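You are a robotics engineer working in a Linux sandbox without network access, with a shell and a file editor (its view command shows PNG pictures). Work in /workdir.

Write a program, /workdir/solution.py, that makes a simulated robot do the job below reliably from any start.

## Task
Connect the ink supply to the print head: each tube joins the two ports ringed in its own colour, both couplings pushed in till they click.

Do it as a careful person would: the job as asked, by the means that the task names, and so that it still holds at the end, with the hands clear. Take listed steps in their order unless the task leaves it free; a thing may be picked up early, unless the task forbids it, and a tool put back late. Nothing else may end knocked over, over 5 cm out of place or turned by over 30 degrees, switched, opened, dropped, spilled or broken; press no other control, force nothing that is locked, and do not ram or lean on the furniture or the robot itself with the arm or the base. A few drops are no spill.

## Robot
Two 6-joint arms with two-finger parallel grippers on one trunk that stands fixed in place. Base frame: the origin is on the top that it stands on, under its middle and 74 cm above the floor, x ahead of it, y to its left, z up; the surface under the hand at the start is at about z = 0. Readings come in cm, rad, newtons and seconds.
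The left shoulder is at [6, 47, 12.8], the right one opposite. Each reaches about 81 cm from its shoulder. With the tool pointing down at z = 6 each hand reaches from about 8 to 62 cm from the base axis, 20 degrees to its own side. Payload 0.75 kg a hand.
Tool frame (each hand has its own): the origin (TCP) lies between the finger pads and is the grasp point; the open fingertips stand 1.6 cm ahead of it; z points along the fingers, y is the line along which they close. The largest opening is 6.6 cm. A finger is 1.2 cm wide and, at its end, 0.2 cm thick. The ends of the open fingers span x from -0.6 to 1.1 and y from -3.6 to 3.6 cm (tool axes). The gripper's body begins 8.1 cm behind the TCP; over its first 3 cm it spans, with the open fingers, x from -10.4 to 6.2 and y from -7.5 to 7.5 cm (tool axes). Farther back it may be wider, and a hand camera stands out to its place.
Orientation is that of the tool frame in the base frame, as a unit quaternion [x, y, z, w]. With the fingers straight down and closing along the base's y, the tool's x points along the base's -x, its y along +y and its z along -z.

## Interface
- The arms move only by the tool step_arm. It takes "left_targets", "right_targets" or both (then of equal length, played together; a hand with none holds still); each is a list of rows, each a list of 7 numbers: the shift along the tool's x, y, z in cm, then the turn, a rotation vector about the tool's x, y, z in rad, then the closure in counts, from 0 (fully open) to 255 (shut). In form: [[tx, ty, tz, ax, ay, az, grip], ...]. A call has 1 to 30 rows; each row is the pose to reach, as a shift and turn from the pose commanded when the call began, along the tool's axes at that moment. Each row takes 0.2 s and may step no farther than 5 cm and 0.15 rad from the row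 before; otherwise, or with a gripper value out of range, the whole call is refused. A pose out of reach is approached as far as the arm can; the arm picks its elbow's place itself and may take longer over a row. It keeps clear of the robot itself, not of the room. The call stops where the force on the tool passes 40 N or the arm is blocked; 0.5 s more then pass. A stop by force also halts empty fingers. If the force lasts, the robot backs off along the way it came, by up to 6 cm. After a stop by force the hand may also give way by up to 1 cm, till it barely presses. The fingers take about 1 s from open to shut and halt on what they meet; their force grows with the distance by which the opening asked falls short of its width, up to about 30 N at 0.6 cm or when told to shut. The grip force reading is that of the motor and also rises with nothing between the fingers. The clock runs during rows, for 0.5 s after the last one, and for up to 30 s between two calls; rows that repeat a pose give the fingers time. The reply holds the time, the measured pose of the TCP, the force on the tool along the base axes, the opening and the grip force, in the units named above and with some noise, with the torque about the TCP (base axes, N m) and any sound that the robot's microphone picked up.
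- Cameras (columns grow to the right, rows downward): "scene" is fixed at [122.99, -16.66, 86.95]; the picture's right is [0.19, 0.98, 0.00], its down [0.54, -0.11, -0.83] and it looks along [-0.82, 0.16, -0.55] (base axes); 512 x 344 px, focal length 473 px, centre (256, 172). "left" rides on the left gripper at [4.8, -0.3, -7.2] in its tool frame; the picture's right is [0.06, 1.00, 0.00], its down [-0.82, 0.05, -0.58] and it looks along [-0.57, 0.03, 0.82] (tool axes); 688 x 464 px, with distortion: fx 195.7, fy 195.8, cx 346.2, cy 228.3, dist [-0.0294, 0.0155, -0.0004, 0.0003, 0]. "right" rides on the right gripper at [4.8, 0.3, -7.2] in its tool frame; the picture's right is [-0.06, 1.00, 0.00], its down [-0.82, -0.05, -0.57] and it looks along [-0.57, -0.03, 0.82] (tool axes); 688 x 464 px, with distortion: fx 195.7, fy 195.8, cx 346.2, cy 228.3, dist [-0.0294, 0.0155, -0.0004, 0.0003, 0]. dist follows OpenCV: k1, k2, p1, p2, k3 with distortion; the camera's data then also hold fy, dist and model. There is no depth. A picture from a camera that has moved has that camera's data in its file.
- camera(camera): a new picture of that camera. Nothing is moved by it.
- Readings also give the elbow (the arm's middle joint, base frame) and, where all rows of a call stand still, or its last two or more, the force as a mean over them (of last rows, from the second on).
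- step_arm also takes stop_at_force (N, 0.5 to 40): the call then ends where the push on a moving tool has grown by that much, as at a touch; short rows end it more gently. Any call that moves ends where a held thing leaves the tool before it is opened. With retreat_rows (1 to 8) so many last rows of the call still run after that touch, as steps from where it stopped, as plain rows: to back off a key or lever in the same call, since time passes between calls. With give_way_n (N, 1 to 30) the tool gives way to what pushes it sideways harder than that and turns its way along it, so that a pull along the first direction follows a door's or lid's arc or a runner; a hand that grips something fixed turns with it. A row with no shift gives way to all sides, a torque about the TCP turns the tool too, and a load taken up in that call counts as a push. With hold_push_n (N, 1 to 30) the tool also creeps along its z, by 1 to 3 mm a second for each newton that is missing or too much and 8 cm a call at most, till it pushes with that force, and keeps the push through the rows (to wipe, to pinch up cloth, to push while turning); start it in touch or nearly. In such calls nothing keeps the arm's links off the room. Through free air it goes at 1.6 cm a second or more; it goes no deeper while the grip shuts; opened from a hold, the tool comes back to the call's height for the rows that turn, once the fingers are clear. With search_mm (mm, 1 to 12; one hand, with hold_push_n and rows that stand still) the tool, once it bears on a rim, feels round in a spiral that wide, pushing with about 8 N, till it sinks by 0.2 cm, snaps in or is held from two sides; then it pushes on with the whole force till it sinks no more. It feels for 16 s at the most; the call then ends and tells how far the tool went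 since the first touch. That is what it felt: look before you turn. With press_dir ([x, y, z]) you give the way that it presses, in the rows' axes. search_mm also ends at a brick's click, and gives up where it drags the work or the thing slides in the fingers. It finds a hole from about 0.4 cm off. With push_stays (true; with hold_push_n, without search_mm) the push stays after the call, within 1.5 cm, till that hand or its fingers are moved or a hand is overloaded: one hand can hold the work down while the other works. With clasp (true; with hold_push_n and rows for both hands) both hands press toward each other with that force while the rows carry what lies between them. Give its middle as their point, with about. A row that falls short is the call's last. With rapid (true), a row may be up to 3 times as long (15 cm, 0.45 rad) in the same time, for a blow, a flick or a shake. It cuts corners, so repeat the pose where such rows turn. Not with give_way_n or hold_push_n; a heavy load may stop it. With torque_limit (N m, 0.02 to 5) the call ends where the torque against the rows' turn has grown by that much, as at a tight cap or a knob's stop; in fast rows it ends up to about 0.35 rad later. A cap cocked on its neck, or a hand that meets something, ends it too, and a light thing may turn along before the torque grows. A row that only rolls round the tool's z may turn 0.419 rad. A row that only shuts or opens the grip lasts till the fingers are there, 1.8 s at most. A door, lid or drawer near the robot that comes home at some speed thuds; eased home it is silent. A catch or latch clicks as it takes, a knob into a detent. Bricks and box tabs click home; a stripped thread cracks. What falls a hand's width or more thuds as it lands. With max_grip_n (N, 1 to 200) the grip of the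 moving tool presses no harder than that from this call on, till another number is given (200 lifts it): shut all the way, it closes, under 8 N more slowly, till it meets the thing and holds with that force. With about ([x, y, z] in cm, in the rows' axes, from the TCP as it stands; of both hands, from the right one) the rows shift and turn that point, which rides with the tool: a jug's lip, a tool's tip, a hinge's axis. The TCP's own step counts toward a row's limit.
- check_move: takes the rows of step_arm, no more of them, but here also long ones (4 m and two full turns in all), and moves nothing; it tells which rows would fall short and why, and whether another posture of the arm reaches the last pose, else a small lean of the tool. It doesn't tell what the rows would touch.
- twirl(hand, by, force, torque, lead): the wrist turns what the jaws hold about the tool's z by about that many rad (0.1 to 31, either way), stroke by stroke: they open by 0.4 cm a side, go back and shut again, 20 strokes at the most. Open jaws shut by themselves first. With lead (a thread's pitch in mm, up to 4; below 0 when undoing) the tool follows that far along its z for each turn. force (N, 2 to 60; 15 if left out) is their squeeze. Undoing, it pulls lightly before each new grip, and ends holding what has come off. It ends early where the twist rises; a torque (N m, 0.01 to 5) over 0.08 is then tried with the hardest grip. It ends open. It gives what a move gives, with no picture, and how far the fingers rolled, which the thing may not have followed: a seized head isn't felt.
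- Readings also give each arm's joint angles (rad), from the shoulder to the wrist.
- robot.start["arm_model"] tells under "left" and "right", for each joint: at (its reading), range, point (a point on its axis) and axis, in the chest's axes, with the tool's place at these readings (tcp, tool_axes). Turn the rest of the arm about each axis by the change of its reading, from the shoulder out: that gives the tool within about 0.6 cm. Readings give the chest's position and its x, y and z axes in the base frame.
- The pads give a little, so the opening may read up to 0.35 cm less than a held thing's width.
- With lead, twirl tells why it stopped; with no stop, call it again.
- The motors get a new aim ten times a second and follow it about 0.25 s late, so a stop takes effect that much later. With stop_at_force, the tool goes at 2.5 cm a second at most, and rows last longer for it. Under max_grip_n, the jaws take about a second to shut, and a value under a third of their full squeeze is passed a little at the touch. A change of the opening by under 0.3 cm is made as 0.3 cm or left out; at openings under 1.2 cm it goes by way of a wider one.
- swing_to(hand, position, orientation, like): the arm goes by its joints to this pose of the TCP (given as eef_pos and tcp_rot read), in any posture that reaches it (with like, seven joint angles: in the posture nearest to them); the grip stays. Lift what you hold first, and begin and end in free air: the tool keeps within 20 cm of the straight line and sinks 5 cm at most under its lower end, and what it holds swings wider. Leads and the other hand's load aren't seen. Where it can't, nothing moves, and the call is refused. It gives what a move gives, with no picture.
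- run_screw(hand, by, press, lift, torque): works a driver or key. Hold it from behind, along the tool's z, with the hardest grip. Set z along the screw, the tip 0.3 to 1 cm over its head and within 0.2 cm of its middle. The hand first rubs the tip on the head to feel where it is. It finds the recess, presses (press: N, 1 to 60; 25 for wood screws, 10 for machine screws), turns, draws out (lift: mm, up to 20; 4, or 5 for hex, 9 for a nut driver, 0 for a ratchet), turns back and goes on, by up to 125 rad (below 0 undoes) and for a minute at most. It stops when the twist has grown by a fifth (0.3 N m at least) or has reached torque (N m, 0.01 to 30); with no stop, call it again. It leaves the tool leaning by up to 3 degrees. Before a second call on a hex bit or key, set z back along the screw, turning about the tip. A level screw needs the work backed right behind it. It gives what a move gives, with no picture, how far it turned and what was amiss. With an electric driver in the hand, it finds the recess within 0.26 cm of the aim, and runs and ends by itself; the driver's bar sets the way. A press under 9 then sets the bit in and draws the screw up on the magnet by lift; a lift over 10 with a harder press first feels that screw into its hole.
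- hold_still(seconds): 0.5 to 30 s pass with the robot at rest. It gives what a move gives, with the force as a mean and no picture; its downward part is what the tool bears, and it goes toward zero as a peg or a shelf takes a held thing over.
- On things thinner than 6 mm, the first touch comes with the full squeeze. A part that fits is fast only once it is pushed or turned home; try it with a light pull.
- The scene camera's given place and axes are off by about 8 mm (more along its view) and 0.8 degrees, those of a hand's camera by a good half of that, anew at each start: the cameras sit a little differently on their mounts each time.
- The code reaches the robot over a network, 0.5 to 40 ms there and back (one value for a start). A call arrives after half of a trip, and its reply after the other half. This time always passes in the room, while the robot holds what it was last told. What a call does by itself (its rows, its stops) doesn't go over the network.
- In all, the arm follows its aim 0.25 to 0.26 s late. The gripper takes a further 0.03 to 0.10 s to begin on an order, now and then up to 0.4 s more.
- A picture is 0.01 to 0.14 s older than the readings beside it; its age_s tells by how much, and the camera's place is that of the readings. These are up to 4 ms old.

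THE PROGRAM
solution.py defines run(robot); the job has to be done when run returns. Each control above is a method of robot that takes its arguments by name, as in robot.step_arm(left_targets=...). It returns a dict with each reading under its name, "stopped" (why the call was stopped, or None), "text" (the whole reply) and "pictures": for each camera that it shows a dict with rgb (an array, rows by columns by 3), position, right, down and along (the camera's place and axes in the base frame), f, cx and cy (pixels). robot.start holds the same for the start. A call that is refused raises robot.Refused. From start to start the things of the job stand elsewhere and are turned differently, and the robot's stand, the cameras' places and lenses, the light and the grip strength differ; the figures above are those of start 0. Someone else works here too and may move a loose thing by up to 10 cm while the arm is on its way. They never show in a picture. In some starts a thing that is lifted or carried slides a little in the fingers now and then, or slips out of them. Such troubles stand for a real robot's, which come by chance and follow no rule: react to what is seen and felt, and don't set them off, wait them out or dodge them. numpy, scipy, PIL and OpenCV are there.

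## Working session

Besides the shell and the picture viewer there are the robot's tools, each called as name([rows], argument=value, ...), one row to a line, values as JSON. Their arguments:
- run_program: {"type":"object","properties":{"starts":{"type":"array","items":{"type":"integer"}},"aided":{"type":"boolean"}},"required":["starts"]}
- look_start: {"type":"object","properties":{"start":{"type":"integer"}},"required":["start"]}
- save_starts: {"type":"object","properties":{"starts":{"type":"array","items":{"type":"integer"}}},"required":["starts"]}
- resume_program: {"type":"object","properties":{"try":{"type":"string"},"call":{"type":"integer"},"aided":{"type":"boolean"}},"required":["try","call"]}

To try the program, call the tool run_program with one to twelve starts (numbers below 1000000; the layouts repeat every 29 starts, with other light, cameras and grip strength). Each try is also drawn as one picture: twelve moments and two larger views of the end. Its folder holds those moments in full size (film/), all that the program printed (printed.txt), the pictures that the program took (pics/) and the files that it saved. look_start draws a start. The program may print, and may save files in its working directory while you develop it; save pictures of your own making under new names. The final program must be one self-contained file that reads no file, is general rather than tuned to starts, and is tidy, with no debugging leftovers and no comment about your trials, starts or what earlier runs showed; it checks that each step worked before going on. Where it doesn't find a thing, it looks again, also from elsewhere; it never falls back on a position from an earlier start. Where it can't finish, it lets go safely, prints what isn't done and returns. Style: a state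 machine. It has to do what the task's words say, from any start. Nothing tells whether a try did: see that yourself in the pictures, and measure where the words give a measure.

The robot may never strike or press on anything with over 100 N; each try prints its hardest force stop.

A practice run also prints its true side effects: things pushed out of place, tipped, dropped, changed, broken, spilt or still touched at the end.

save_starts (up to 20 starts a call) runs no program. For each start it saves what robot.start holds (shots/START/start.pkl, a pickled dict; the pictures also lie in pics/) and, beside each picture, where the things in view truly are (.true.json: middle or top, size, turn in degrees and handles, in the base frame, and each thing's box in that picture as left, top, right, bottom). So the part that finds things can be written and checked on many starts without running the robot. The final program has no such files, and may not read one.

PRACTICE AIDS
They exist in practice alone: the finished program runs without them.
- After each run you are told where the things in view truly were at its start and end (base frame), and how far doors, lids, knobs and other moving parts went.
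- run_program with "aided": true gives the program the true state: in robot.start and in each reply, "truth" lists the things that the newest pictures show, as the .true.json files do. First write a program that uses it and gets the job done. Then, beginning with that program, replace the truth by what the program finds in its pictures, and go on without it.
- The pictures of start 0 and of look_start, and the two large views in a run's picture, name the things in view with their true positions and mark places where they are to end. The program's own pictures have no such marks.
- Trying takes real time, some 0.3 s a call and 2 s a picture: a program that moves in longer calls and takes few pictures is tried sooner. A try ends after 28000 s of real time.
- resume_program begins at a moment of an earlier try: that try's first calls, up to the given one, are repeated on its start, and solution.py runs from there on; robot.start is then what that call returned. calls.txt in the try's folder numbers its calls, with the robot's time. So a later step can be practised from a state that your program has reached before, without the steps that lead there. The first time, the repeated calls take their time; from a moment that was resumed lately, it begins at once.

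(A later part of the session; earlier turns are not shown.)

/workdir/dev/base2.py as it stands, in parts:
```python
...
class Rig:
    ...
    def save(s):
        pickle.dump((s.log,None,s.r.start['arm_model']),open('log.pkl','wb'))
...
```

run_program(starts=[7024,7025,7026,7027,7028,7029,7030,7031,7032,7033,7034,7035])

```text
start 7024: the program ran to its end; ended at 838 s after 627 calls; force stops 0; side effects: none; picture: runs/044_start7024/film.png
truly, at the start (base frame, cm): yellow ink tube middle [33.0, 12.0, 0.4]; yellow coupling middle [29.3, -13.9, 0.8], turned 151.0 degrees; yellow coupling middle [33.7, 38.2, 0.7], turned 4.0 degrees; black ink tube middle [38.1, 3.7, 0.3]; black coupling middle [38.4, -22.5, 0.7], turned -179.0 degrees; black coupling middle [37.9, 30.0, 0.7], turned 0.0 degrees; green ink tube middle [21.4, 13.3, 0.3]; green coupling middle [21.2, -12.9, 0.7], turned 180.0 degrees; green coupling middle [21.7, 39.6, 0.7], turned 180.0 degrees; pink ink tube middle [29.4, -4.6, 0.4]; pink coupling middle [33.1, -30.2, 0.7], turned 179.0 degrees; pink coupling middle [29.3, 20.7, 0.7], turned -14.0 degrees; white ink tube middle [27.9, 4.8, 0.3]; white coupling middle [25.8, -21.3, 0.7], turned -16.0 degrees; white coupling middle [29.0, 31.1, 0.7], turned 176.0 degrees; blue ink tube middle [25.3, -4.2, 0.4]
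truly, at the end (base frame, cm): yellow ink tube middle [26.6, 5.0, 2.9]; yellow coupling middle [17.2, -14.2, 4.0], turned 88.0 degrees; yellow coupling middle [17.2, 24.5, 4.0], turned 92.0 degrees; black ink tube middle [27.2, -9.2, 2.8]; black coupling middle [17.2, -27.8, 4.0], turned 75.0 degrees; black coupling middle [17.2, 9.3, 4.0], turned 95.0 degrees; green ink tube middle [28.2, 4.2, 1.9]; green coupling middle [17.2, -5.3, 4.0], turned 90.0 degrees; green coupling middle [17.2, 20.7, 4.0], turned 86.0 degrees; pink ink tube middle [29.8, -6.3, 2.0]; pink coupling middle [17.2, -18.8, 4.0], turned -88.0 degrees; pink coupling middle [17.2, 5.5, 4.0], turned 92.0 degrees; white ink tube middle [29.8, 1.2, 1.6]; white coupling middle [17.3, -9.8, 4.0], turned -122.0 degrees; white coupling middle [17.2, 13.1, 4.0], turned 89.0 degrees; blue ink tube middle [25.3, -2.4, 1.7]

start 7025: the program ran to its end; ended at 667 s after 499 calls; force stops 0; side effects: none; picture: runs/044_start7025/film.png
truly, at the start (base frame, cm): yellow ink tube middle [41.6, 11.8, 0.3]; yellow coupling middle [41.3, -14.5, 0.7], turned 180.0 degrees; yellow coupling middle [42.0, 38.1, 0.7], turned -1.0 degrees; black ink tube middle [39.6, -0.2, 0.3]; black coupling middle [38.6, -26.5, 0.7], turned 178.0 degrees; black coupling middle [40.4, 26.1, 0.7], turned -1.0 degrees; green ink tube middle [34.1, 10.8, 0.4]; green coupling middle [31.2, -15.2, 0.7], turned 2.0 degrees; green coupling middle [34.9, 37.0, 0.7], turned 178.0 degrees; pink ink tube middle [33.0, -7.0, 0.3]; pink coupling middle [35.7, -32.9, 0.7], turned 178.0 degrees; pink coupling middle [31.3, 18.9, 0.7], turned 176.0 degrees; white ink tube middle [21.6, 17.1, 0.3]; white coupling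 middle [21.6, -9.2, 0.7], turned 0.0 degrees; white coupling middle [21.5, 43.4, 0.7], turned -1.0 degrees; blue ink tube middle [22.9, 6.1, 0.3]
truly, at the end (base frame, cm): yellow ink tube middle [26.6, 5.2, 2.8]; yellow coupling middle [17.2, -14.3, 4.0], turned 90.0 degrees; yellow coupling middle [17.2, 24.5, 4.0], turned 85.0 degrees; black ink tube middle [27.2, -9.3, 2.4]; black coupling middle [17.2, -27.8, 4.0], turned 89.0 degrees; black coupling middle [17.2, 9.3, 4.0], turned 86.0 degrees; green ink tube middle [29.4, 6.7, 1.7]; green coupling middle [17.2, -5.3, 4.0], turned -91.0 degrees; green coupling middle [17.2, 20.7, 4.0], turned -86.0 degrees; pink ink tube middle [29.7, -6.4, 1.7]; pink coupling middle [17.2, -18.8, 4.0], turned 91.0 degrees; pink coupling middle [17.2, 5.5, 4.0], turned -85.0 degrees; white ink tube middle [29.9, 1.7, 1.6]; white coupling middle [17.2, -9.8, 4.0], turned 89.0 degrees; white coupling middle [17.2, 13.1, 4.0], turned 89.0 degrees; blue ink tube middle [25.4, -3.3, 1.7]

start 7026: the program ran to its end; ended at 62 s after 48 calls; force stops 0; side effects: none; picture: runs/044_start7026/film.png
truly, at the start (base frame, cm): yellow ink tube middle [41.9, 5.9, 0.3]; yellow coupling middle [41.6, -20.4, 0.7], turned 180.0 degrees; yellow coupling middle [42.1, 32.1, 0.7], turned 0.0 degrees; black ink tube middle [33.9, -5.7, 0.4]; black coupling middle [30.4, -31.4, 0.7], turned -176.0 degrees; black coupling middle [40.6, 19.6, 0.7], turned -11.0 degrees; green ink tube middle [33.8, 14.6, 0.4]; green coupling middle [30.5, -11.3, 0.7], turned 165.0 degrees; green coupling middle [35.2, 40.8, 0.7], turned -3.0 degrees; pink ink tube middle [33.7, 0.3, 0.3]; pink coupling middle [37.7, -25.6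, 0.7], turned 2.0 degrees; pink coupling middle [30.2, 26.2, 0.7], turned -175.0 degrees; white ink tube middle [27.1, 10.8, 0.3]; white coupling middle [29.1, -15.4, 0.7], turned -4.0 degrees; white coupling middle [25.1, 37.0, 0.7], turned 4.0 degrees; blue ink tube middle [22.6, 3.6, 0.3]
truly, at the end (base frame, cm): yellow ink tube middle [41.9, 5.9, 0.3]; yellow coupling middle [41.6, -20.4, 0.7], turned 180.0 degrees; yellow coupling middle [42.1, 32.1, 0.7], turned 0.0 degrees; black ink tube middle [33.9, -5.7, 0.4]; black coupling middle [30.4, -31.4, 0.7], turned -176.0 degrees; black coupling middle [40.6, 19.6, 0.7], turned -11.0 degrees; green ink tube middle [33.8, 14.6, 0.4]; green coupling middle [30.5, -11.3, 0.7], turned 165.0 degrees; green coupling middle [35.2, 40.8, 0.7], turned -3.0 degrees; pink ink tube middle [33.7, 0.3, 0.3]; pink coupling middle [37.7, -25.6, 0.7], turned -176.0 degrees; pink coupling middle [30.2, 26.2, 0.7], turned -175.0 degrees; white ink tube middle [27.1, 10.8, 0.3]; white coupling middle [29.1, -15.4, 0.7], turned -4.0 degrees; white coupling middle [25.1, 37.0, 0.7], turned 4.0 degrees; blue ink tube middle [22.6, 3.6, 0.3]
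The ports on the right were not found.
Not done: the blue tube is not connected on the left.
Not done: the pink tube is not connected on the left.
Not done: the yellow tube is not connected on the left.
Not done: the green tube is not connected on the left.
Not done: the white tube is not connected on the left.
Not done: the black tube is not connected on the left.
Not done: the blue tube is not connected on the right.
Not done: the pink tube is not connected on the right.
Not done: the yellow tube is not connected on the right.
Not done: the green tube is not connected on the right.
Not done: the white tube is not connected on the right.
Not done: the black tube is not connected on the right.

start 7027: the program ran to its end; ended at 702 s after 528 calls; force stops 0; side effects: none; picture: runs/044_start7027/film.png
truly, at the start (base frame, cm): yellow ink tube middle [38.7, 10.9, 0.3]; yellow coupling middle [42.1, -14.7, 0.7], turned 174.0 degrees; yellow coupling middle [35.7, 36.4, 0.7], turned -9.0 degrees; black ink tube middle [38.1, -4.7, 0.4]; black coupling middle [38.8, -30.8, 0.7], turned -178.0 degrees; black coupling middle [43.6, 20.1, 0.7], turned 93.0 degrees; green ink tube middle [24.4, 11.1, 0.4]; green coupling middle [18.0, -13.8, 0.7], turned 153.0 degrees; green coupling middle [24.1, 37.1, 0.7], turned 6.0 degrees; pink ink tube middle [33.4, -5.8, 0.3]; pink coupling middle [34.4, -32.1, 0.7], turned 2.0 degrees; pink coupling middle [32.2, 20.5, 0.7], turned -177.0 degrees; white ink tube middle [29.3, 6.4, 0.3]; white coupling middle [29.8, -19.8, 0.7], turned -166.0 degrees; white coupling middle [28.9, 32.7, 0.7], turned 1.0 degrees; blue ink tube middle [22.6, 1.3, 0.3]
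truly, at the end (base frame, cm): yellow ink tube middle [26.5, 4.4, 2.9]; yellow coupling middle [17.2, -14.2, 4.0], turned 11.0 degrees; yellow coupling middle [17.2, 24.5, 4.0], turned 89.0 degrees; black ink tube middle [26.5, -8.2, 3.0]; black coupling middle [17.2, -27.8, 4.0], turned 89.0 degrees; black coupling middle [17.2, 9.3, 4.0], turned 92.0 degrees; green ink tube middle [29.2, 6.9, 1.6]; green coupling middle [17.2, -5.3, 4.0], turned 91.0 degrees; green coupling middle [17.2, 20.7, 4.0], turned -77.0 degrees; pink ink tube middle [29.7, -6.6, 1.7]; pink coupling middle [17.2, -18.8, 4.0], turned -124.0 degrees; pink coupling middle [17.2, 5.5, 4.0], turned -89.0 degrees; white ink tube middle [29.8, 1.7, 1.7]; white coupling middle [17.2, -9.8, 4.0], turned -108.0 degrees; white coupling middle [17.2, 13.1, 4.0], turned 57.0 degrees; blue ink tube middle [25.4, -3.3, 1.7]

start 7028: the program ran to its end; ended at 802 s after 603 calls; force stops 1, the hardest at 42 N; side effects: none; picture: runs/044_start7028/film.png
truly, at the start (base frame, cm): yellow ink tube middle [41.0, 13.3, 0.3]; yellow coupling middle [43.4, -12.9, 0.7], turned -174.0 degrees; yellow coupling middle [38.6, 39.5, 0.7], turned 6.0 degrees; black ink tube middle [31.2, -9.9, 0.4]; black coupling middle [30.6, -35.2, 0.7], turned 169.0 degrees; black coupling middle [20.6, 12.4, 0.7], turned 53.0 degrees; green ink tube middle [32.3, 8.6, 0.4]; green coupling middle [38.8, -16.2, 0.7], turned -159.0 degrees; green coupling middle [30.1, 34.6, 0.7], turned 10.0 degrees; pink ink tube middle [36.4, -1.5, 0.3]; pink coupling middle [36.2, -27.8, 0.7], turned -178.0 degrees; pink coupling middle [37.9, 24.6, 0.7], turned -3.0 degrees; white ink tube middle [27.0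, 4.2, 0.5]; white coupling middle [17.3, -19.9, 0.7], turned 138.0 degrees; white coupling middle [34.8, 29.2, 0.7], turned -9.0 degrees; blue ink tube middle [22.4, -5.1, 0.3]
truly, at the end (base frame, cm): yellow ink tube middle [26.8, 5.3, 2.7]; yellow coupling middle [17.2, -14.2, 4.0], turned 85.0 degrees; yellow coupling middle [17.2, 24.5, 4.0], turned 73.0 degrees; black ink tube middle [27.2, -9.3, 1.9]; black coupling middle [17.2, -27.7, 4.0], turned 93.0 degrees; black coupling middle [17.2, 9.3, 4.0], turned 89.0 degrees; green ink tube middle [28.1, 5.7, 2.0]; green coupling middle [17.2, -5.3, 4.0], turned -90.0 degrees; green coupling middle [17.2, 20.7, 4.0], turned -90.0 degrees; pink ink tube middle [29.8, -7.0, 1.8]; pink coupling middle [17.2, -18.8, 4.0], turned 89.0 degrees; pink coupling middle [17.2, 5.5, 4.0], turned 90.0 degrees; white ink tube middle [29.8, 1.5, 1.6]; white coupling middle [17.2, -9.8, 4.0], turned 92.0 degrees; white coupling middle [17.2, 13.1, 4.0], turned 90.0 degrees; blue ink tube middle [25.5, -3.1, 1.7]

start 7029: the program ran to its end; ended at 661 s after 512 calls; force stops 0; side effects: none; picture: runs/044_start7029/film.png
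truly, at the start (base frame, cm): yellow ink tube middle [42.1, -0.9, 0.3]; yellow coupling middle [42.2, -27.2, 0.7], turned -180.0 degrees; yellow coupling middle [42.2, 25.3, 0.7], turned 0.0 degrees; black ink tube middle [38.0, -2.1, 0.3]; black coupling middle [37.9, -28.4, 0.7], turned 180.0 degrees; black coupling middle [38.3, 24.2, 0.7], turned -1.0 degrees; green ink tube middle [35.8, 11.0, 0.3]; green coupling middle [34.8, -15.3, 0.7], turned 178.0 degrees; green coupling middle [36.7, 37.2, 0.7], turned 179.0 degrees; pink ink tube middle [30.8, 4.7, 0.3]; pink coupling middle [30.6, -21.6, 0.7], turned 0.0 degrees; pink coupling middle [30.8, 31.0, 0.7], turned 180.0 degrees; white ink tube middle [21.2, 10.8, 0.3]; white coupling middle [22.5, -15.4, 0.7], turned -164.0 degrees; white coupling middle [19.9, 37.1, 0.7], turned 3.0 degrees; blue ink tube middle [25.4, -1.7, 0.3]
truly, at the end (base frame, cm): yellow ink tube middle [26.6, 4.9, 2.7]; yellow coupling middle [17.2, -14.2, 4.0], turned 107.0 degrees; yellow coupling middle [17.2, 24.5, 4.0], turned 91.0 degrees; black ink tube middle [27.2, -9.0, 2.6]; black coupling middle [17.2, -27.8, 4.0], turned 86.0 degrees; black coupling middle [17.2, 9.3, 4.0], turned -91.0 degrees; green ink tube middle [29.6, 7.9, 1.8]; green coupling middle [17.2, -5.2, 4.0], turned 90.0 degrees; green coupling middle [17.2, 20.7, 4.0], turned 88.0 degrees; pink ink tube middle [29.7, -6.6, 1.7]; pink coupling middle [17.2, -18.7, 4.0], turned -93.0 degrees; pink coupling middle [17.2, 5.5, 4.0], turned 89.0 degrees; white ink tube middle [29.8, 1.6, 1.6]; white coupling middle [17.2, -9.8, 4.0], turned 91.0 degrees; white coupling middle [17.2, 13.1, 4.0], turned -93.0 degrees; blue ink tube middle [25.4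, -3.2, 1.7]

start 7030: the program ran to its end; ended at 665 s after 505 calls; force stops 0; side effects: none; picture: runs/044_start7030/film.png
truly, at the start (base frame, cm): yellow ink tube middle [41.7, 7.9, 0.3]; yellow coupling middle [42.8, -18.4, 0.7], turned -177.0 degrees; yellow coupling middle [40.6, 34.2, 0.7], turned 2.0 degrees; black ink tube middle [41.0, -2.4, 0.3]; black coupling middle [42.5, -28.6, 0.7], turned -177.0 degrees; black coupling middle [39.7, 23.8, 0.7], turned -174.0 degrees; green ink tube middle [24.5, 10.5, 0.3]; green coupling middle [18.6, -15.0, 0.8], turned -9.0 degrees; green coupling middle [27.9, 36.5, 0.7], turned 172.0 degrees; pink ink tube middle [34.9, -6.1, 0.3]; pink coupling middle [37.0, -32.3, 0.7], turned 5.0 degrees; pink coupling middle [32.7, 20.1, 0.7], turned -175.0 degrees; white ink tube middle [19.8, 4.7, 0.3]; white coupling middle [17.2, -20.9, 0.7], turned 157.0 degrees; white coupling middle [18.2, 30.9, 0.7], turned 5.0 degrees; blue ink tube middle [23.6, -6.3, 0.4]
truly, at the end (base frame, cm): yellow ink tube middle [26.6, 5.1, 2.9]; yellow coupling middle [17.2, -14.2, 4.1], turned 78.0 degrees; yellow coupling middle [17.2, 24.5, 4.0], turned 94.0 degrees; black ink tube middle [27.1, -9.2, 2.4]; black coupling middle [17.2, -27.8, 4.0], turned 89.0 degrees; black coupling middle [17.2, 9.3, 4.0], turned 89.0 degrees; green ink tube middle [28.3, 5.7, 1.7]; green coupling middle [17.2, -5.3, 4.0], turned -90.0 degrees; green coupling middle [17.2, 20.7, 4.0], turned -90.0 degrees; pink ink tube middle [29.7, -7.4, 1.7]; pink coupling middle [17.2, -18.8, 4.0], turned -106.0 degrees; pink coupling middle [17.2, 5.5, 4.0], turned 89.0 degrees; white ink tube middle [29.5, 3.6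, 1.4]; white coupling middle [17.2, -9.7, 4.0], turned 95.0 degrees; white coupling middle [17.2, 13.1, 4.0], turned -87.0 degrees; blue ink tube middle [25.6, -3.1, 2.3]

start 7031: the program ran to its end; ended at 754 s after 574 calls; force stops 0; side effects: none; picture: runs/044_start7031/film.png
truly, at the start (base frame, cm): yellow ink tube middle [42.3, 4.5, 0.3]; yellow coupling middle [41.1, -21.7, 0.7], turned 177.0 degrees; yellow coupling middle [43.6, 30.8, 0.7], turned -3.0 degrees; black ink tube middle [36.5, -8.2, 0.3]; black coupling middle [35.3, -34.5, 0.7], turned 177.0 degrees; black coupling middle [37.8, 18.0, 0.7], turned -3.0 degrees; green ink tube middle [32.6, 8.4, 0.3]; green coupling middle [33.5, -17.9, 0.7], turned -178.0 degrees; green coupling middle [31.6, 34.6, 0.7], turned -177.0 degrees; pink ink tube middle [20.6, 8.6, 0.3]; pink coupling middle [19.2, -17.7, 0.7], turned -3.0 degrees; pink coupling middle [22.0, 34.8, 0.7], turned 177.0 degrees; white ink tube middle [25.3, -1.1, 0.4]; white coupling middle [20.1, -26.8, 0.7], turned -11.0 degrees; white coupling middle [31.0, 24.5, 0.7], turned 169.0 degrees; blue ink tube middle [27.2, 2.4, 0.3]
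truly, at the end (base frame, cm): yellow ink tube middle [26.5, 5.0, 2.9]; yellow coupling middle [17.2, -14.2, 4.0], turned 95.0 degrees; yellow coupling middle [17.2, 24.5, 4.0], turned 95.0 degrees; black ink tube middle [27.2, -9.1, 2.7]; black coupling middle [17.2, -27.8, 4.0], turned 85.0 degrees; black coupling middle [17.2, 9.3, 4.0], turned -45.0 degrees; green ink tube middle [29.6, 7.3, 1.8]; green coupling middle [17.2, -5.3, 4.0], turned 90.0 degrees; green coupling middle [17.2, 20.7, 4.0], turned 89.0 degrees; pink ink tube middle [29.4, -5.8, 1.7]; pink coupling middle [17.2, -18.8, 4.0], turned 90.0 degrees; pink coupling middle [17.2, 5.5, 4.0], turned 90.0 degrees; white ink tube middle [28.3, -0.8, 1.6]; white coupling middle [17.2, -9.8, 4.0], turned -93.0 degrees; white coupling middle [17.2, 13.1, 4.0], turned 94.0 degrees; blue ink tube middle [25.8, -3.2, 2.8]

start 7032: the program ran to its end; ended at 610 s after 474 calls; force stops 0; side effects: none; picture: runs/044_start7032/film.png
truly, at the start (base frame, cm): yellow ink tube middle [40.9, 3.4, 0.3]; yellow coupling middle [42.9, -22.8, 0.7], turned -175.0 degrees; yellow coupling middle [38.6, 29.6, 0.7], turned 9.0 degrees; black ink tube middle [37.0, -4.6, 0.3]; black coupling middle [36.0, -30.9, 0.7], turned 177.0 degrees; black coupling middle [35.3, 21.5, 0.7], turned 12.0 degrees; green ink tube middle [32.7, 13.3, 0.3]; green coupling middle [32.8, -12.8, 0.7], turned 175.0 degrees; green coupling middle [29.9, 39.4, 0.7], turned 7.0 degrees; pink ink tube middle [30.3, -4.6, 0.3]; pink coupling middle [30.2, -30.9, 0.7], turned 0.0 degrees; pink coupling middle [30.4, 21.6, 0.7], turned 180.0 degrees; white ink tube middle [20.0, 9.1, 0.3]; white coupling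 middle [20.7, -17.2, 0.7], turned -165.0 degrees; white coupling middle [19.2, 35.4, 0.7], turned 1.0 degrees; blue ink tube middle [27.2, 2.3, 0.3]
truly, at the end (base frame, cm): yellow ink tube middle [26.5, 5.0, 2.9]; yellow coupling middle [17.2, -14.3, 4.0], turned -94.0 degrees; yellow coupling middle [17.2, 24.5, 4.0], turned -96.0 degrees; black ink tube middle [27.1, -9.1, 2.5]; black coupling middle [17.2, -27.8, 4.0], turned 95.0 degrees; black coupling middle [17.2, 9.3, 4.0], turned -78.0 degrees; green ink tube middle [29.6, 7.4, 1.8]; green coupling middle [17.2, -5.3, 4.0], turned -136.0 degrees; green coupling middle [17.2, 20.7, 4.0], turned 89.0 degrees; pink ink tube middle [29.7, -6.3, 1.7]; pink coupling middle [17.2, -18.8, 4.0], turned 93.0 degrees; pink coupling middle [17.2, 5.5, 4.0], turned -86.0 degrees; white ink tube middle [29.9, 1.6, 1.7]; white coupling middle [17.2, -9.8, 4.0], turned 92.0 degrees; white coupling middle [17.2, 13.1, 4.0], turned 92.0 degrees; blue ink tube middle [25.4, -3.3, 1.7]

start 7033: the program ran to its end; ended at 750 s after 580 calls; force stops 0; side effects: none; picture: runs/044_start7033/film.png
truly, at the start (base frame, cm): yellow ink tube middle [42.3, 12.7, 0.3]; yellow coupling middle [43.7, -13.6, 0.7], turned -177.0 degrees; yellow coupling middle [41.0, 38.9, 0.7], turned 3.0 degrees; black ink tube middle [38.8, 0.3, 0.3]; black coupling middle [38.4, -26.0, 0.7], turned 179.0 degrees; black coupling middle [39.3, 26.5, 0.7], turned -1.0 degrees; green ink tube middle [34.1, 5.1, 0.3]; green coupling middle [34.6, -21.2, 0.7], turned -179.0 degrees; green coupling middle [33.7, 31.3, 0.7], turned -178.0 degrees; pink ink tube middle [22.1, 3.6, 0.5]; pink coupling middle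 [16.9, -21.9, 0.7], turned 177.0 degrees; pink coupling middle [24.7, 29.0, 0.7], turned 14.0 degrees; white ink tube middle [21.8, 10.4, 0.4]; white coupling middle [24.7, -15.6, 0.7], turned 180.0 degrees; white coupling middle [21.6, 36.1, 0.7], turned -15.0 degrees; blue ink tube middle [21.6, -2.8, 0.3]
truly, at the end (base frame, cm): yellow ink tube middle [26.5, 5.3, 3.1]; yellow coupling middle [17.2, -14.3, 4.0], turned 90.0 degrees; yellow coupling middle [17.2, 24.5, 4.0], turned 89.0 degrees; black ink tube middle [25.8, -9.6, 2.9]; black coupling middle [17.2, -27.7, 3.9], turned 111.0 degrees; black coupling middle [17.2, 9.3, 4.0], turned 93.0 degrees; green ink tube middle [29.7, 7.7, 1.9]; green coupling middle [17.3, -5.3, 3.9], turned 109.0 degrees; green coupling middle [17.2, 20.7, 4.0], turned -81.0 degrees; pink ink tube middle [28.5, -5.7, 1.7]; pink coupling middle [17.2, -18.8, 4.0], turned -90.0 degrees; pink coupling middle [17.2, 5.5, 4.0], turned 92.0 degrees; white ink tube middle [29.6, 2.6, 1.7]; white coupling middle [17.2, -9.8, 4.0], turned 91.0 degrees; white coupling middle [17.2, 13.1, 4.0], turned 91.0 degrees; blue ink tube middle [25.5, -3.3, 1.7]

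start 7034: the program ran to its end; ended at 3196 s after 2436 calls; force stops 32, the hardest at 65 N; side effects: il green tube a is still touched; picture: runs/044_start7034/film.png
truly, at the start (base frame, cm): yellow ink tube middle [40.3, 8.0, 0.3]; yellow coupling middle [43.1, -18.1, 0.7], turned -174.0 degrees; yellow coupling middle [37.7, 34.2, 0.7], turned 6.0 degrees; black ink tube middle [37.1, -9.1, 0.3]; black coupling middle [36.4, -35.3, 0.7], turned 178.0 degrees; black coupling middle [38.0, 17.2, 0.7], turned -2.0 degrees; green ink tube middle [33.7, 3.9, 0.3]; green coupling middle [35.7, -22.3, 0.7], turned -21.0 degrees; green coupling middle [31.7, 30.1, 0.7], turned -175.0 degrees; pink ink tube middle [23.5, -12.2, 0.3]; pink coupling middle [24.5, -38.5, 0.7], turned 2.0 degrees; pink coupling middle [22.3, 14.0, 0.7], turned -177.0 degrees; white ink tube middle [27.2, 16.5, 0.3]; white coupling middle [26.6, -9.7, 0.7], turned -38.0 degrees; white coupling middle [27.8, 42.8, 0.7], turned -2.0 degrees; blue ink tube middle [23.5, 10.2, 0.3]
truly, at the end (base frame, cm): yellow ink tube middle [32.6, 10.3, 1.1]; yellow coupling middle [30.9, -13.2, 0.7], turned 156.0 degrees; yellow coupling middle [17.2, 24.5, 4.0], turned 86.0 degrees; black ink tube middle [33.1, -6.3, 1.3]; black coupling middle [32.8, -29.9, 0.7], turned 157.0 degrees; black coupling middle [17.2, 9.3, 4.0], turned 91.0 degrees; green ink tube middle [32.7, -35.9, 5.3]; green coupling middle [29.0, -48.2, 20.3], turned 12.0 degrees; green coupling middle [25.3, -14.8, 0.7], turned 57.0 degrees; pink ink tube middle [29.8, -7.4, 2.0]; pink coupling middle [17.2, -18.8, 4.0], turned -91.0 degrees; pink coupling middle [17.2, 5.5, 4.0], turned -89.0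 degrees; white ink tube middle [34.1, -1.9, 1.1]; white coupling middle [50.6, -19.1, -1.8], turned -173.0 degrees; white coupling middle [17.2, 13.1, 4.0], turned -50.0 degrees; blue ink tube middle [25.7, -3.3, 1.7]
Not done: the green tube is not connected on the left.
Not done: the yellow tube is not connected on the right.
Not done: the green tube is not connected on the right.
Not done: the white tube is not connected on the right.
Not done: the black tube is not connected on the right.

start 7035: the program ran to its end; ended at 703 s after 528 calls; force stops 0; side effects: none; picture: runs/044_start7035/film.png
truly, at the start (base frame, cm): yellow ink tube middle [40.9, 4.4, 0.3]; yellow coupling middle [43.8, -21.7, 0.7], turned -174.0 degrees; yellow coupling middle [38.1, 30.5, 0.7], turned 6.0 degrees; black ink tube middle [36.0, -5.4, 0.3]; black coupling middle [34.8, -31.7, 0.7], turned 176.0 degrees; black coupling middle [37.3, 20.8, 0.7], turned -3.0 degrees; green ink tube middle [34.4, 2.1, 0.3]; green coupling middle [34.1, -24.1, 0.7], turned 178.0 degrees; green coupling middle [34.7, 28.4, 0.7], turned 0.0 degrees; pink ink tube middle [23.4, -9.4, 0.3]; pink coupling middle [24.5, -35.6, 0.7], turned 0.0 degrees; pink coupling middle [22.3, 16.9, 0.7], turned -178.0 degrees; white ink tube middle [18.1, 8.9, 0.3]; white coupling middle [20.4, -17.3, 0.7], turned -162.0 degrees; white coupling middle [15.7, 35.0, 0.7], turned 5.0 degrees; blue ink tube middle [26.6, 0.6, 0.4]
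truly, at the end (base frame, cm): yellow ink tube middle [26.6, 5.0, 2.9]; yellow coupling middle [17.2, -14.2, 4.0], turned -92.0 degrees; yellow coupling middle [17.2, 24.5, 4.0], turned 91.0 degrees; black ink tube middle [27.2, -9.1, 2.5]; black coupling middle [17.2, -27.8, 4.0], turned 92.0 degrees; black coupling middle [17.2, 9.3, 4.0], turned 69.0 degrees; green ink tube middle [29.6, 7.3, 1.8]; green coupling middle [17.2, -5.3, 4.0], turned 92.0 degrees; green coupling middle [17.2, 20.7, 4.0], turned 89.0 degrees; pink ink tube middle [29.6, -6.2, 1.7]; pink coupling middle [17.2, -18.7, 4.0], turned -91.0 degrees; pink coupling middle [17.2, 5.5, 4.0], turned -82.0 degrees; white ink tube middle [29.8, 1.8, 1.7]; white coupling middle [17.2, -9.8, 4.0], turned -95.0 degrees; white coupling middle [17.2, 13.1, 4.0], turned -91.0 degrees; blue ink tube middle [25.3, -3.2, 1.6]
```

View /workdir/runs/044_start7026/film.png

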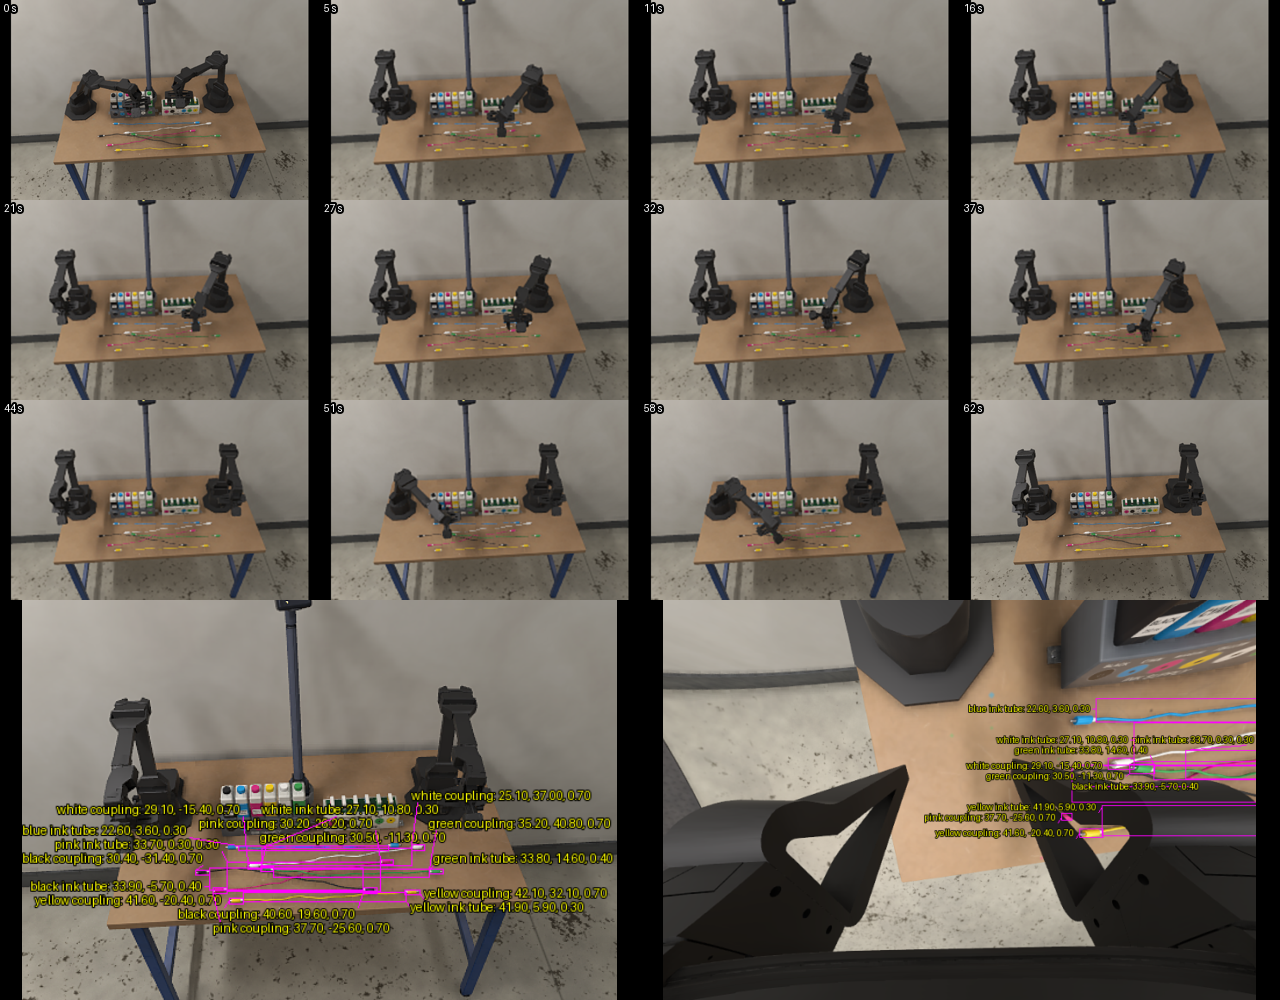

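```bash
cd /workdir && ls runs/044_start7026 runs/044_start7026/pics; cut -c1-170 runs/044_start7026/calls.txt | tail -30; cat src/d_row.py
```

```text
runs/044_start7026:
calls.txt
film
film.png
pics
printed.txt
solution.py

runs/044_start7026/pics:
000_left.json
000_left.png
000_right.json
000_right.png
000_scene.json
000_scene.png
004_left.json
004_left.png
006_left.json
006_left.png
008_left.json
008_left.png
011_left.json
011_left.png
013_left.json
013_left.png
016_left.json
016_left.png
018_left.json
018_left.png
021_left.json
021_left.png
023_left.json
023_left.png
025_left.json
025_left.png
028_left.json
028_left.png
042_right.json
042_right.png
044_right.json
044_right.png
047_right.json
047_right.png
049_right.json
049_right.png
050_right.json
050_right.png
052_right.json
052_right.png
055_right.json
055_right.png
057_right.json
057_right.png
19 23.5 s camera
20 24.9 s step_arm
21 25.0 s camera
22 26.8 s step_arm
23 26.8 s camera
24 30.8 s step_arm
25 31.9 s step_arm
26 33.8 s step_arm
27 35.0 s step_arm
28 36.3 s step_arm
29 37.4 s step_arm
30 39.2 s step_arm
31 40.4 s step_arm
32 44.5 s step_arm
33 46.8 s step_arm
34 46.8 s camera
35 49.0 s step_arm
36 49.0 s camera
37 51.4 s step_arm
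38 51.4 s camera
39 52.8 s step_arm
40 52.8 s camera
41 52.8 s camera
42 55.4 s step_arm
43 55.4 s camera
44 57.6 s step_arm
45 57.6 s camera
46 59.4 s step_arm
47 59.4 s camera
48 62.0 s step_arm


# ---------------------------------------------------------------- the ports

class Row:
    """Six ports in a line on an upright face; out is the face's normal."""

    PITCHES = (3.8, 4.5)

    def __init__(self, place, pitch, colours):
        self.pitch, self.colours = pitch, colours
        self.half_length = 2.5 * pitch + 3.2
        self.put(place)

    def put(self, place):
        self.place = np.array(place, float)
        self.middle = np.array([place[0], place[1], PORT_HEIGHT])
        self.axes = rotation(UP * place[2])
        self.out, self.along = self.axes.T[:2]
        self.ports = self.middle + np.outer(np.arange(6) - 2.5, self.along) * self.pitch

    def port(self, colour):
        return self.ports[self.colours.index(colour)]

    def local(self, points):
        return (points - self.middle) @ self.axes

    def hides(self, points, eye):
        """Whether the box covers these points of the table, or hides them from the eye."""
        points, eye = self.local(points), self.local(eye)
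        share = eye[0] / np.maximum(eye[0] - points[..., 0], 1e-6)
        crossing = eye[1] + share * (points[..., 1] - eye[1])
        beside = np.minimum(np.abs(crossing), np.abs(points[..., 1])) > self.half_length + 0.5
        return (points[..., 0] < 0) & ~beside

    def circle(self, count):
        angles = np.linspace(0, 2 * np.pi, count, endpoint=False)
        return np.outer(np.cos(angles), self.along) + np.outer(np.sin(angles), UP)


def coloured_discs(view):
    """Round coloured patches that could be rings: (colour, pixel, place, apparent scale)."""
    discs = []
    scores = hue_scores(cv2.GaussianBlur(view.image, (0, 0), 0.6), table_colour(view))
    for colour in COLOURS[:4]:
        mask = (scores[colour] > 0.35).astype(np.uint8)
        for contour in cv2.findContours(mask, cv2.RETR_EXTERNAL, cv2.CHAIN_APPROX_NONE)[0]:
            area = cv2.contourArea(contour)
            if area < 60:
                continue
            pixel, sizes, _ = cv2.fitEllipse(contour)
            ellipse = np.pi * sizes[0] * sizes[1] / 4
            if not 0.92 * ellipse < area < 1.08 * ellipse:
                continue
            place = view.on_plane(np.array(pixel), UP * PORT_HEIGHT, UP)
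            rim = view.on_plane(contour[:, 0].astype(float), place, level(0))
            extent = np.ptp(rim, axis=0)[1:] / (2 * RING_RADIUS)
            if np.all(np.abs(np.log(extent + 1e-6)) < 0.42):
                discs.append((colour, np.array(pixel), place, extent[0]))
    return discs


def ring_look(view, row, place):
    """How ring-like the face looks about this place, and how light it is there."""
    radii = np.linspace(0, 1.2 * RING_RADIUS, 13)
    pixels = view.pixels(place + radii[:, None, None] * row.circle(16))
    if not view.inside(pixels).all():
        return 0.0, 0.0
    light = np.log(sample(view.image, pixels).mean(-1) + 12)
    return light.mean(1).std() / (light.std(1).mean() + 0.03), light[5:9].mean()


def find_row(view, sign, pitches=Row.PITCHES):
    """The row of ports on this side with its order of colours, or None."""
    discs, spread = coloured_discs(view), np.array([4.0, 4.0, 0.8] + [0.07] * 3)
    best = None
    for group in itertools.product(*([d for d in discs if d[0] == c] for c in COLOURS[:4])):
        colours, pixels, places, scales = map(np.array, zip(*sorted(group, key=lambda d: d[2][1])))
        gaps = np.diff(places[:, 1]) * 2 / (scales[1:] + scales[:-1])
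        for pitch in pitches:
            slots = np.r_[0, np.cumsum(np.round(gaps / pitch))].astype(int)
            if len(set(slots)) < 4 or slots.max() > 5 or sign * places[:, 1].mean() < 0:
                continue
            ports = places.mean(0) + np.outer((slots - slots.mean()) * pitch, level(np.pi / 2))
            step, _ = gauss_newton(lambda s: (view.nudged(s).pixels(ports) - pixels).ravel() / 0.5,
                                   np.zeros(6), 0, spread, soft=20)
            error = np.abs(view.nudged(step).pixels(ports) - pixels).max()
            cost = (error + np.sum((step / spread) ** 2)
                    + (np.log(gaps.sum() / (pitch * slots.max())) / 0.035) ** 2)
            if error < 2 and (best is None or cost < best[0]):
                best = cost, view.nudged(step), ports[0], pitch, dict(zip(slots, map(str, colours)))
    if best is None:
        return None
    _, seen, first, pitch, known = best
    choices = []
    for start in range(max(known) - 5, 1):
        row = Row([first[0], first[1] + (start + 2.5) * pitch, 0], pitch,
                  [known.get(start + i) for i in range(6)])
        plain = [i for i in range(6) if row.colours[i] is None]
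        looks = [ring_look(seen, row, row.ports[i]) for i in plain]
        if looks[0][1] < looks[1][1]:
            plain.reverse()
        row.colours[plain[0]], row.colours[plain[1]] = 'white', 'black'
        choices.append((min(look[0] for look in looks), row))
    likeness, row = max(choices, key=lambda choice: choice[0])
    dbg('row', [round(float(c[0]), 2) for c in choices], best[0], row.pitch, row.colours)  #dbg
    return row if likeness > 0.7 else None


def ring_edges(view, row, reach):
    """Points of the rings' rims, with the pixels where they are seen and the normals there."""
    circle = row.circle(32)

    def ring(scale, shift=0):
        return row.ports[:, None] + scale * RING_RADIUS * np.roll(circle, shift, 0)

    pixels = view.pixels(ring(1))
    tangent = view.pixels(ring(1, -1)) - view.pixels(ring(1, 1))
    normal = tangent[..., ::-1] * [1, -1] / (np.linalg.norm(tangent, axis=-1, keepdims=True) + 1e-9)
    normal *= np.sign(((pixels - view.pixels(row.ports)[:, None]) * normal).sum(-1))[..., None]
    steps = np.arange(-reach, reach + 0.01, 0.25)
    profile = sample(view.image, pixels[:, :, None] + steps[:, None] * normal[:, :, None])
    inner, outer = (np.median(sample(view.image, view.pixels(ring(s))), 1) for s in (0.65, 1.25))
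    contrast = np.linalg.norm(inner - outer, axis=-1) + 1e-6
    share = np.einsum('rpsc,rc->rps', profile - outer[:, None, None],
                      (inner - outer) / contrast[:, None] ** 2)
    good = ((np.abs(share[..., :4].mean(-1) - 1) < 0.3) & (np.abs(share[..., -4:].mean(-1)) < 0.3)
            & view.inside(pixels, reach + 1) & (contrast[:, None] > 40)
            & np.isin(row.colours, COLOURS[:4])[:, None])
    after = np.argmax(share < 0.5, -1).clip(1)[..., None]
    high, low = (np.take_along_axis(share, k, -1)[..., 0] for k in (after - 1, after))
    shift = steps[after[..., 0] - 1] + 0.25 * (high - 0.5) / np.maximum(high - low, 1e-3)
    return ring(1)[good], (pixels + shift[..., None] * normal)[good], normal[good]


def sight_row(view, row, doubt):
    """The view set right by the rings in it and that fit's information matrix, or None."""
    spread = doubt * np.array([1.0] * 3 + [0.05] * 3)
    step = np.zeros(6)
    if doubt > 0.5:
        expected = dict(zip(row.colours, view.pixels(row.ports)))
        found = {}
        for colour, pixel, _, _ in coloured_discs(view):
            if np.linalg.norm(pixel - expected[colour]) < np.linalg.norm(
                    found.get(colour, expected[colour] + 45) - expected[colour]):
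                found[colour] = pixel
        if len(found) < 2:
            return None
        ports, pixels = np.array([row.port(c) for c in found]), np.array(list(found.values()))
        step, _ = gauss_newton(lambda s: (view.nudged(s).pixels(ports) - pixels).ravel() / 1.5,
                               step, 0, spread, soft=10)
    for reach in (5, 3.5, 2.5):
        points, pixels, normals = ring_edges(view.nudged(step), row, reach)
        if len(points) < 24:
            return None

        def misfit(s):
            return ((view.nudged(s).pixels(points) - pixels) * normals).sum(-1) / 0.4

        step, information = gauss_newton(misfit, step, 0, spread, rounds=3)
    if np.median(np.abs(misfit(step))) > 1.2:
        return None
    return view.nudged(step), information


# ---------------------------------------------------------------- hand and eye

class Eye:
    """An arm's camera.  It fits the joints' offsets, its own mount and its row's place."""

    FINGER_CORNERS = np.array([[0.85, -3.3, 1.58], [0.85, 3.3, 1.58]])

    def __init__(self, arm):
        self.arm, self.row, self.misfit = arm, None, 0.0
        self.mount = np.zeros(6)
        self.sightings, self.corners, self.fingers = [], None, None

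    def look(self):
        picture = self.arm.robot.camera(camera=self.arm.side)['pictures'][self.arm.side]
        return self.corrected(View(picture), self.arm.q, self.arm.offset, self.mount)

    def corrected(self, raw, q, offset, mount):
        place, tool = self.arm.chain.pose(q)
        true_place, true_tool = self.arm.chain.pose(q + offset)
        return raw.at(true_place + true_tool @ (tool.T @ (raw.place - place) + mount[:3]),
                      true_tool @ rotation(mount[3:]) @ tool.T @ raw.axes)

    def note(self, view, doubt):
        """Keeps what the rings tell of this view, the newest; gives it as they set it right."""
        sighting = sight_row(view, self.row, doubt)
        if sighting is None:
            return None
        seen, information = sighting
        play = np.diag([0.08] * 3 + [0.003] * 3) ** 2
        weight = information @ np.linalg.inv(np.eye(6) + play @ information)
        values, vectors = np.linalg.eigh((weight + weight.T) / 2)
        into_row = np.kron(np.eye(2), self.row.axes)
        self.sightings.append((View(view.picture, image=view.image[:1]), self.arm.q.copy(),
                               self.row.axes.T @ (seen.place - self.row.middle),
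                               self.row.axes.T @ seen.axes,
                               (vectors * np.sqrt(values.clip(0))).T @ into_row))
        return seen

    def find_fingers(self, views):
        """The open fingers are what stays dark in every view; notes their front corners."""
        light = np.array([view.image.mean(-1) / table_colour(view).mean() for view in views])
        brightest = cv2.GaussianBlur(light.max(0), (0, 0), 1.0)
        self.fingers = ndimage.binary_dilation(brightest < 0.62, iterations=3)
        usual = np.sort(light, 0)[len(views) // 2:].mean(0)
        place, tool = self.arm.pose()
        corners = []
        for expected, inward in zip(views[-1].pixels(place + self.FINGER_CORNERS @ tool.T), (1, -1)):
            grid = expected + np.stack(np.meshgrid(*[np.arange(-36, 36, 0.25)] * 2), -1)
            patch = sample(usual, grid)
            dark = patch < (np.percentile(patch, 3) + np.percentile(patch, 85)) / 2
            labels = ndimage.label(dark)[0]
            finger = grid[labels == np.bincount(labels[dark]).argmax()]
            reach = finger @ [0.6 * inward, -0.8]
            corners.append(finger[reach > reach.max() - 0.3].mean(0))
        self.corners = np.array(corners)

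    def fit(self):
        """Fits offsets, mount and row to all the sightings so far."""
        def misfit(values):
            row = Row(values[12:], self.row.pitch, self.row.colours)
            errors = []
            for raw, q, place, axes, weight in self.sightings:
                view = self.corrected(raw, q, values[:6], values[6:12])
                errors.append(weight @ np.r_[row.axes.T @ (view.place - row.middle) - place,
                                             rotation_vector(row.axes.T @ view.axes @ axes.T)])
            if self.corners is not None:
                tcp, tool = self.arm.chain.pose(q + values[:6])
                errors.append((view.pixels(tcp + self.FINGER_CORNERS @ tool.T)
                               - self.corners).ravel() / 0.6)
            return np.concatenate(errors)

        guess = np.r_[self.arm.offset, self.mount, self.row.place]
        spread = np.r_[[0.025] * 3, [0.06] * 3, [0.4] * 3, [0.007] * 3, 5, 5, 0.05]
        values, _ = gauss_newton(misfit, guess, np.r_[np.zeros(12), guess[12:14], 0], spread,
                                 rounds=4, soft=4)
        self.arm.offset, self.mount = values[:6], values[6:12]
        self.row.put(values[12:])
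        self.misfit = misfit(values).std()
```

```bash
cd /workdir && cat dev/off.py | head -40; cat src/c_cam.py; python3 - <<'EOF'
from PIL import Image
import glob
fs=sorted(glob.glob('runs/044_start7026/pics/0[45]*_right.png'))
W=Image.new('RGB',(688*2,260*3))
for i,f in enumerate([fs[j] for j in (0,1,2,3,5,6)]):
    W.paste(Image.open(f).crop((0,0,688,260)),((i%2)*688,(i//2)*260))
W.save('v/m.png')
EOF
```

```text
import pickle,types,sys,glob,json,os
import numpy as np,cv2
from PIL import Image
np.set_printoptions(precision=2,suppress=True,linewidth=220)
G={'dbg':lambda *a:print('   ',*a) if G.get('V') else None,'trace':lambda a:None}
for f in sorted(glob.glob('/workdir/src/*.py')): exec(compile(open(f).read(),f,'exec'),G)
globals().update({k:v for k,v in G.items() if not k.startswith('__')})
def load(run):
    d=pickle.load(open(f'/workdir/runs/{run}/log.pkl','rb'))
    P=[l for l in d['log'] if l['k']=='pic']
    fs=[f for f in sorted(glob.glob(f'/workdir/runs/{run}/pics/*.png'),key=lambda f:int(os.path.basename(f).split('_')[0])) if not os.path.basename(f).startswith('000')]
    for l,f in zip(P,fs[-len(P):]):
        l['file']=f; assert l['side'] in f
    return d,P
def pic(l): return dict(l['pic'],rgb=np.array(Image.open(l['file']).convert('RGB')))
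class Fake:
    def __init__(s,d): s.start=d['start']
    def camera(s,camera): return {'pictures':{camera:pic(s.l)}}
def look(eye,l):
    eye.arm.read(dict(l['read'],text=''));eye.arm.robot.l=l
    return eye.look()


# ---------------------------------------------------------------- pictures

class View:
    """A picture with the place and axes of the camera that took it."""

    def __init__(self, picture, place=None, axes=None, image=None):
        self.picture = picture
        self.image = picture['rgb'].astype(np.float32) if image is None else image
        self.place = np.array(picture['position'], float) if place is None else place
        self.axes = axes if axes is not None else squared_up(
            np.column_stack([picture['right'], picture['down'], picture['along']]))
        self.focal = np.array([picture['f'], picture.get('fy', picture['f'])])
        self.centre = np.array([picture['cx'], picture['cy']])
        self.dist = np.array(picture.get('dist', np.zeros(5)), float)

    def at(self, place, axes):
        return View(self.picture, place, axes, self.image)

    def nudged(self, step):
        return self.at(self.place + step[:3], rotation(step[3:]) @ self.axes)

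    def _bend(self, x, y):
        k1, k2, p1, p2, k3 = self.dist
        r2 = np.minimum(x * x + y * y, 6.0)
        gain = 1 + r2 * (k1 + r2 * (k2 + r2 * k3))
        return np.stack([x * gain + 2 * p1 * x * y + p2 * (r2 + 2 * x * x),
                         y * gain + p1 * (r2 + 2 * y * y) + 2 * p2 * x * y], -1)

    def pixels(self, points):
        local = (points - self.place) @ self.axes
        depth = np.maximum(local[..., 2], 1e-3)
        return self._bend(local[..., 0] / depth, local[..., 1] / depth) * self.focal + self.centre

    def rays(self, pixels):
        goal = (np.asarray(pixels, float) - self.centre) / self.focal
        flat = goal.copy()
        for _ in range(10):
            flat += 0.8 * (goal - self._bend(flat[..., 0], flat[..., 1]))
        return np.concatenate([flat, np.ones_like(flat[..., :1])], -1) @ self.axes.T

    def on_plane(self, pixels, point, normal):
        rays = self.rays(pixels)
        return self.place + rays * ((point - self.place) @ normal / (rays @ normal))[..., None]

    def inside(self, pixels, border=3):
        return np.all((pixels > border) & (pixels < np.array(self.image.shape[1::-1]) - border), -1)


def sample(image, pixels):
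    grid = np.asarray(pixels, np.float32).reshape(-1, pixels.shape[-2], 2)
    values = cv2.remap(image, grid, None, cv2.INTER_LINEAR, borderMode=cv2.BORDER_REPLICATE)
    return values.reshape(pixels.shape[:-1] + image.shape[2:])


def gauss_newton(residuals, guess, prior, spread, rounds=6, soft=3.0):
    """Robust least squares with a Gaussian prior; also gives the data's information matrix."""
    guess = np.array(guess, float)
    for _ in range(rounds):
        error = residuals(guess)
        steps = np.diag(1e-4 * spread)
        slopes = np.column_stack([(residuals(guess + s) - error) / s.sum() for s in steps])
        weighted = slopes.T / (1 + (error / soft) ** 2)
        information = weighted @ slopes
        guess -= np.linalg.solve(information + np.diag(spread ** -2.0),
                                 weighted @ error + (guess - prior) / spread ** 2)
    return guess, information


def table_colour(view):
    """The commonest colour of the table in the view."""
    x, y = np.meshgrid(np.arange(18, 46, 0.7), np.arange(-45, 45, 0.7))
    pixels = view.pixels(np.stack([x, y, 0 * x], -1))
    colours = sample(view.image, pixels)[view.inside(pixels)]
    r, g, b = colours.T
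    tan = (r > 1.05 * g) & (g > 1.08 * b) & (b > 0.35 * r) & (r > 70)
    return np.median(colours[tan], 0) if tan.sum() > 20 else np.array([190.0, 150.0, 112.0])


def past(value, low, high):
    return np.clip((value - low) / (high - low), 0, 1)


def hue_scores(rgb, table):
    """For each tube colour, how surely each pixel has it (0 to 1), judged against the table."""
    r, g, b = np.moveaxis(np.log((rgb + 12) / (table + 12)), -1, 0)
    red, blue = r - g, b - g
    headroom = np.minimum(np.log(267 / (table[..., 2] + 12)), 0.7).clip(0.2)
    grey = past(red, 0.14, 0.02) * past(red, -0.48, -0.34) * past(blue, 0.58, 0.44)
    pale_yellow = past(red + blue, -0.26, -0.42) * past(blue, -0.06, -0.14) * past(r, -0.05, 0.02)
    return {
        'blue': past(red, -0.36, -0.62) * past(blue, 0.14, 0.28),
        'pink': past(red, 0.20, 0.48) * past(blue, 0.20, 0.42),
        'yellow': np.maximum(past(blue, -0.26, -0.56) * past(red, -0.42, -0.26) * past(red, 0.22, 0.08),
                             pale_yellow),
        'green': past(red, -0.26, -0.52) * past(blue, 0.16, 0.02),
        'white': grey * past(b / headroom, 0.35, 0.75) * past(r, -0.12, -0.02),
        'black': grey * past(blue, -0.08, 0.04) * past((r + g) / 2, -0.32, -0.66),
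    }
```

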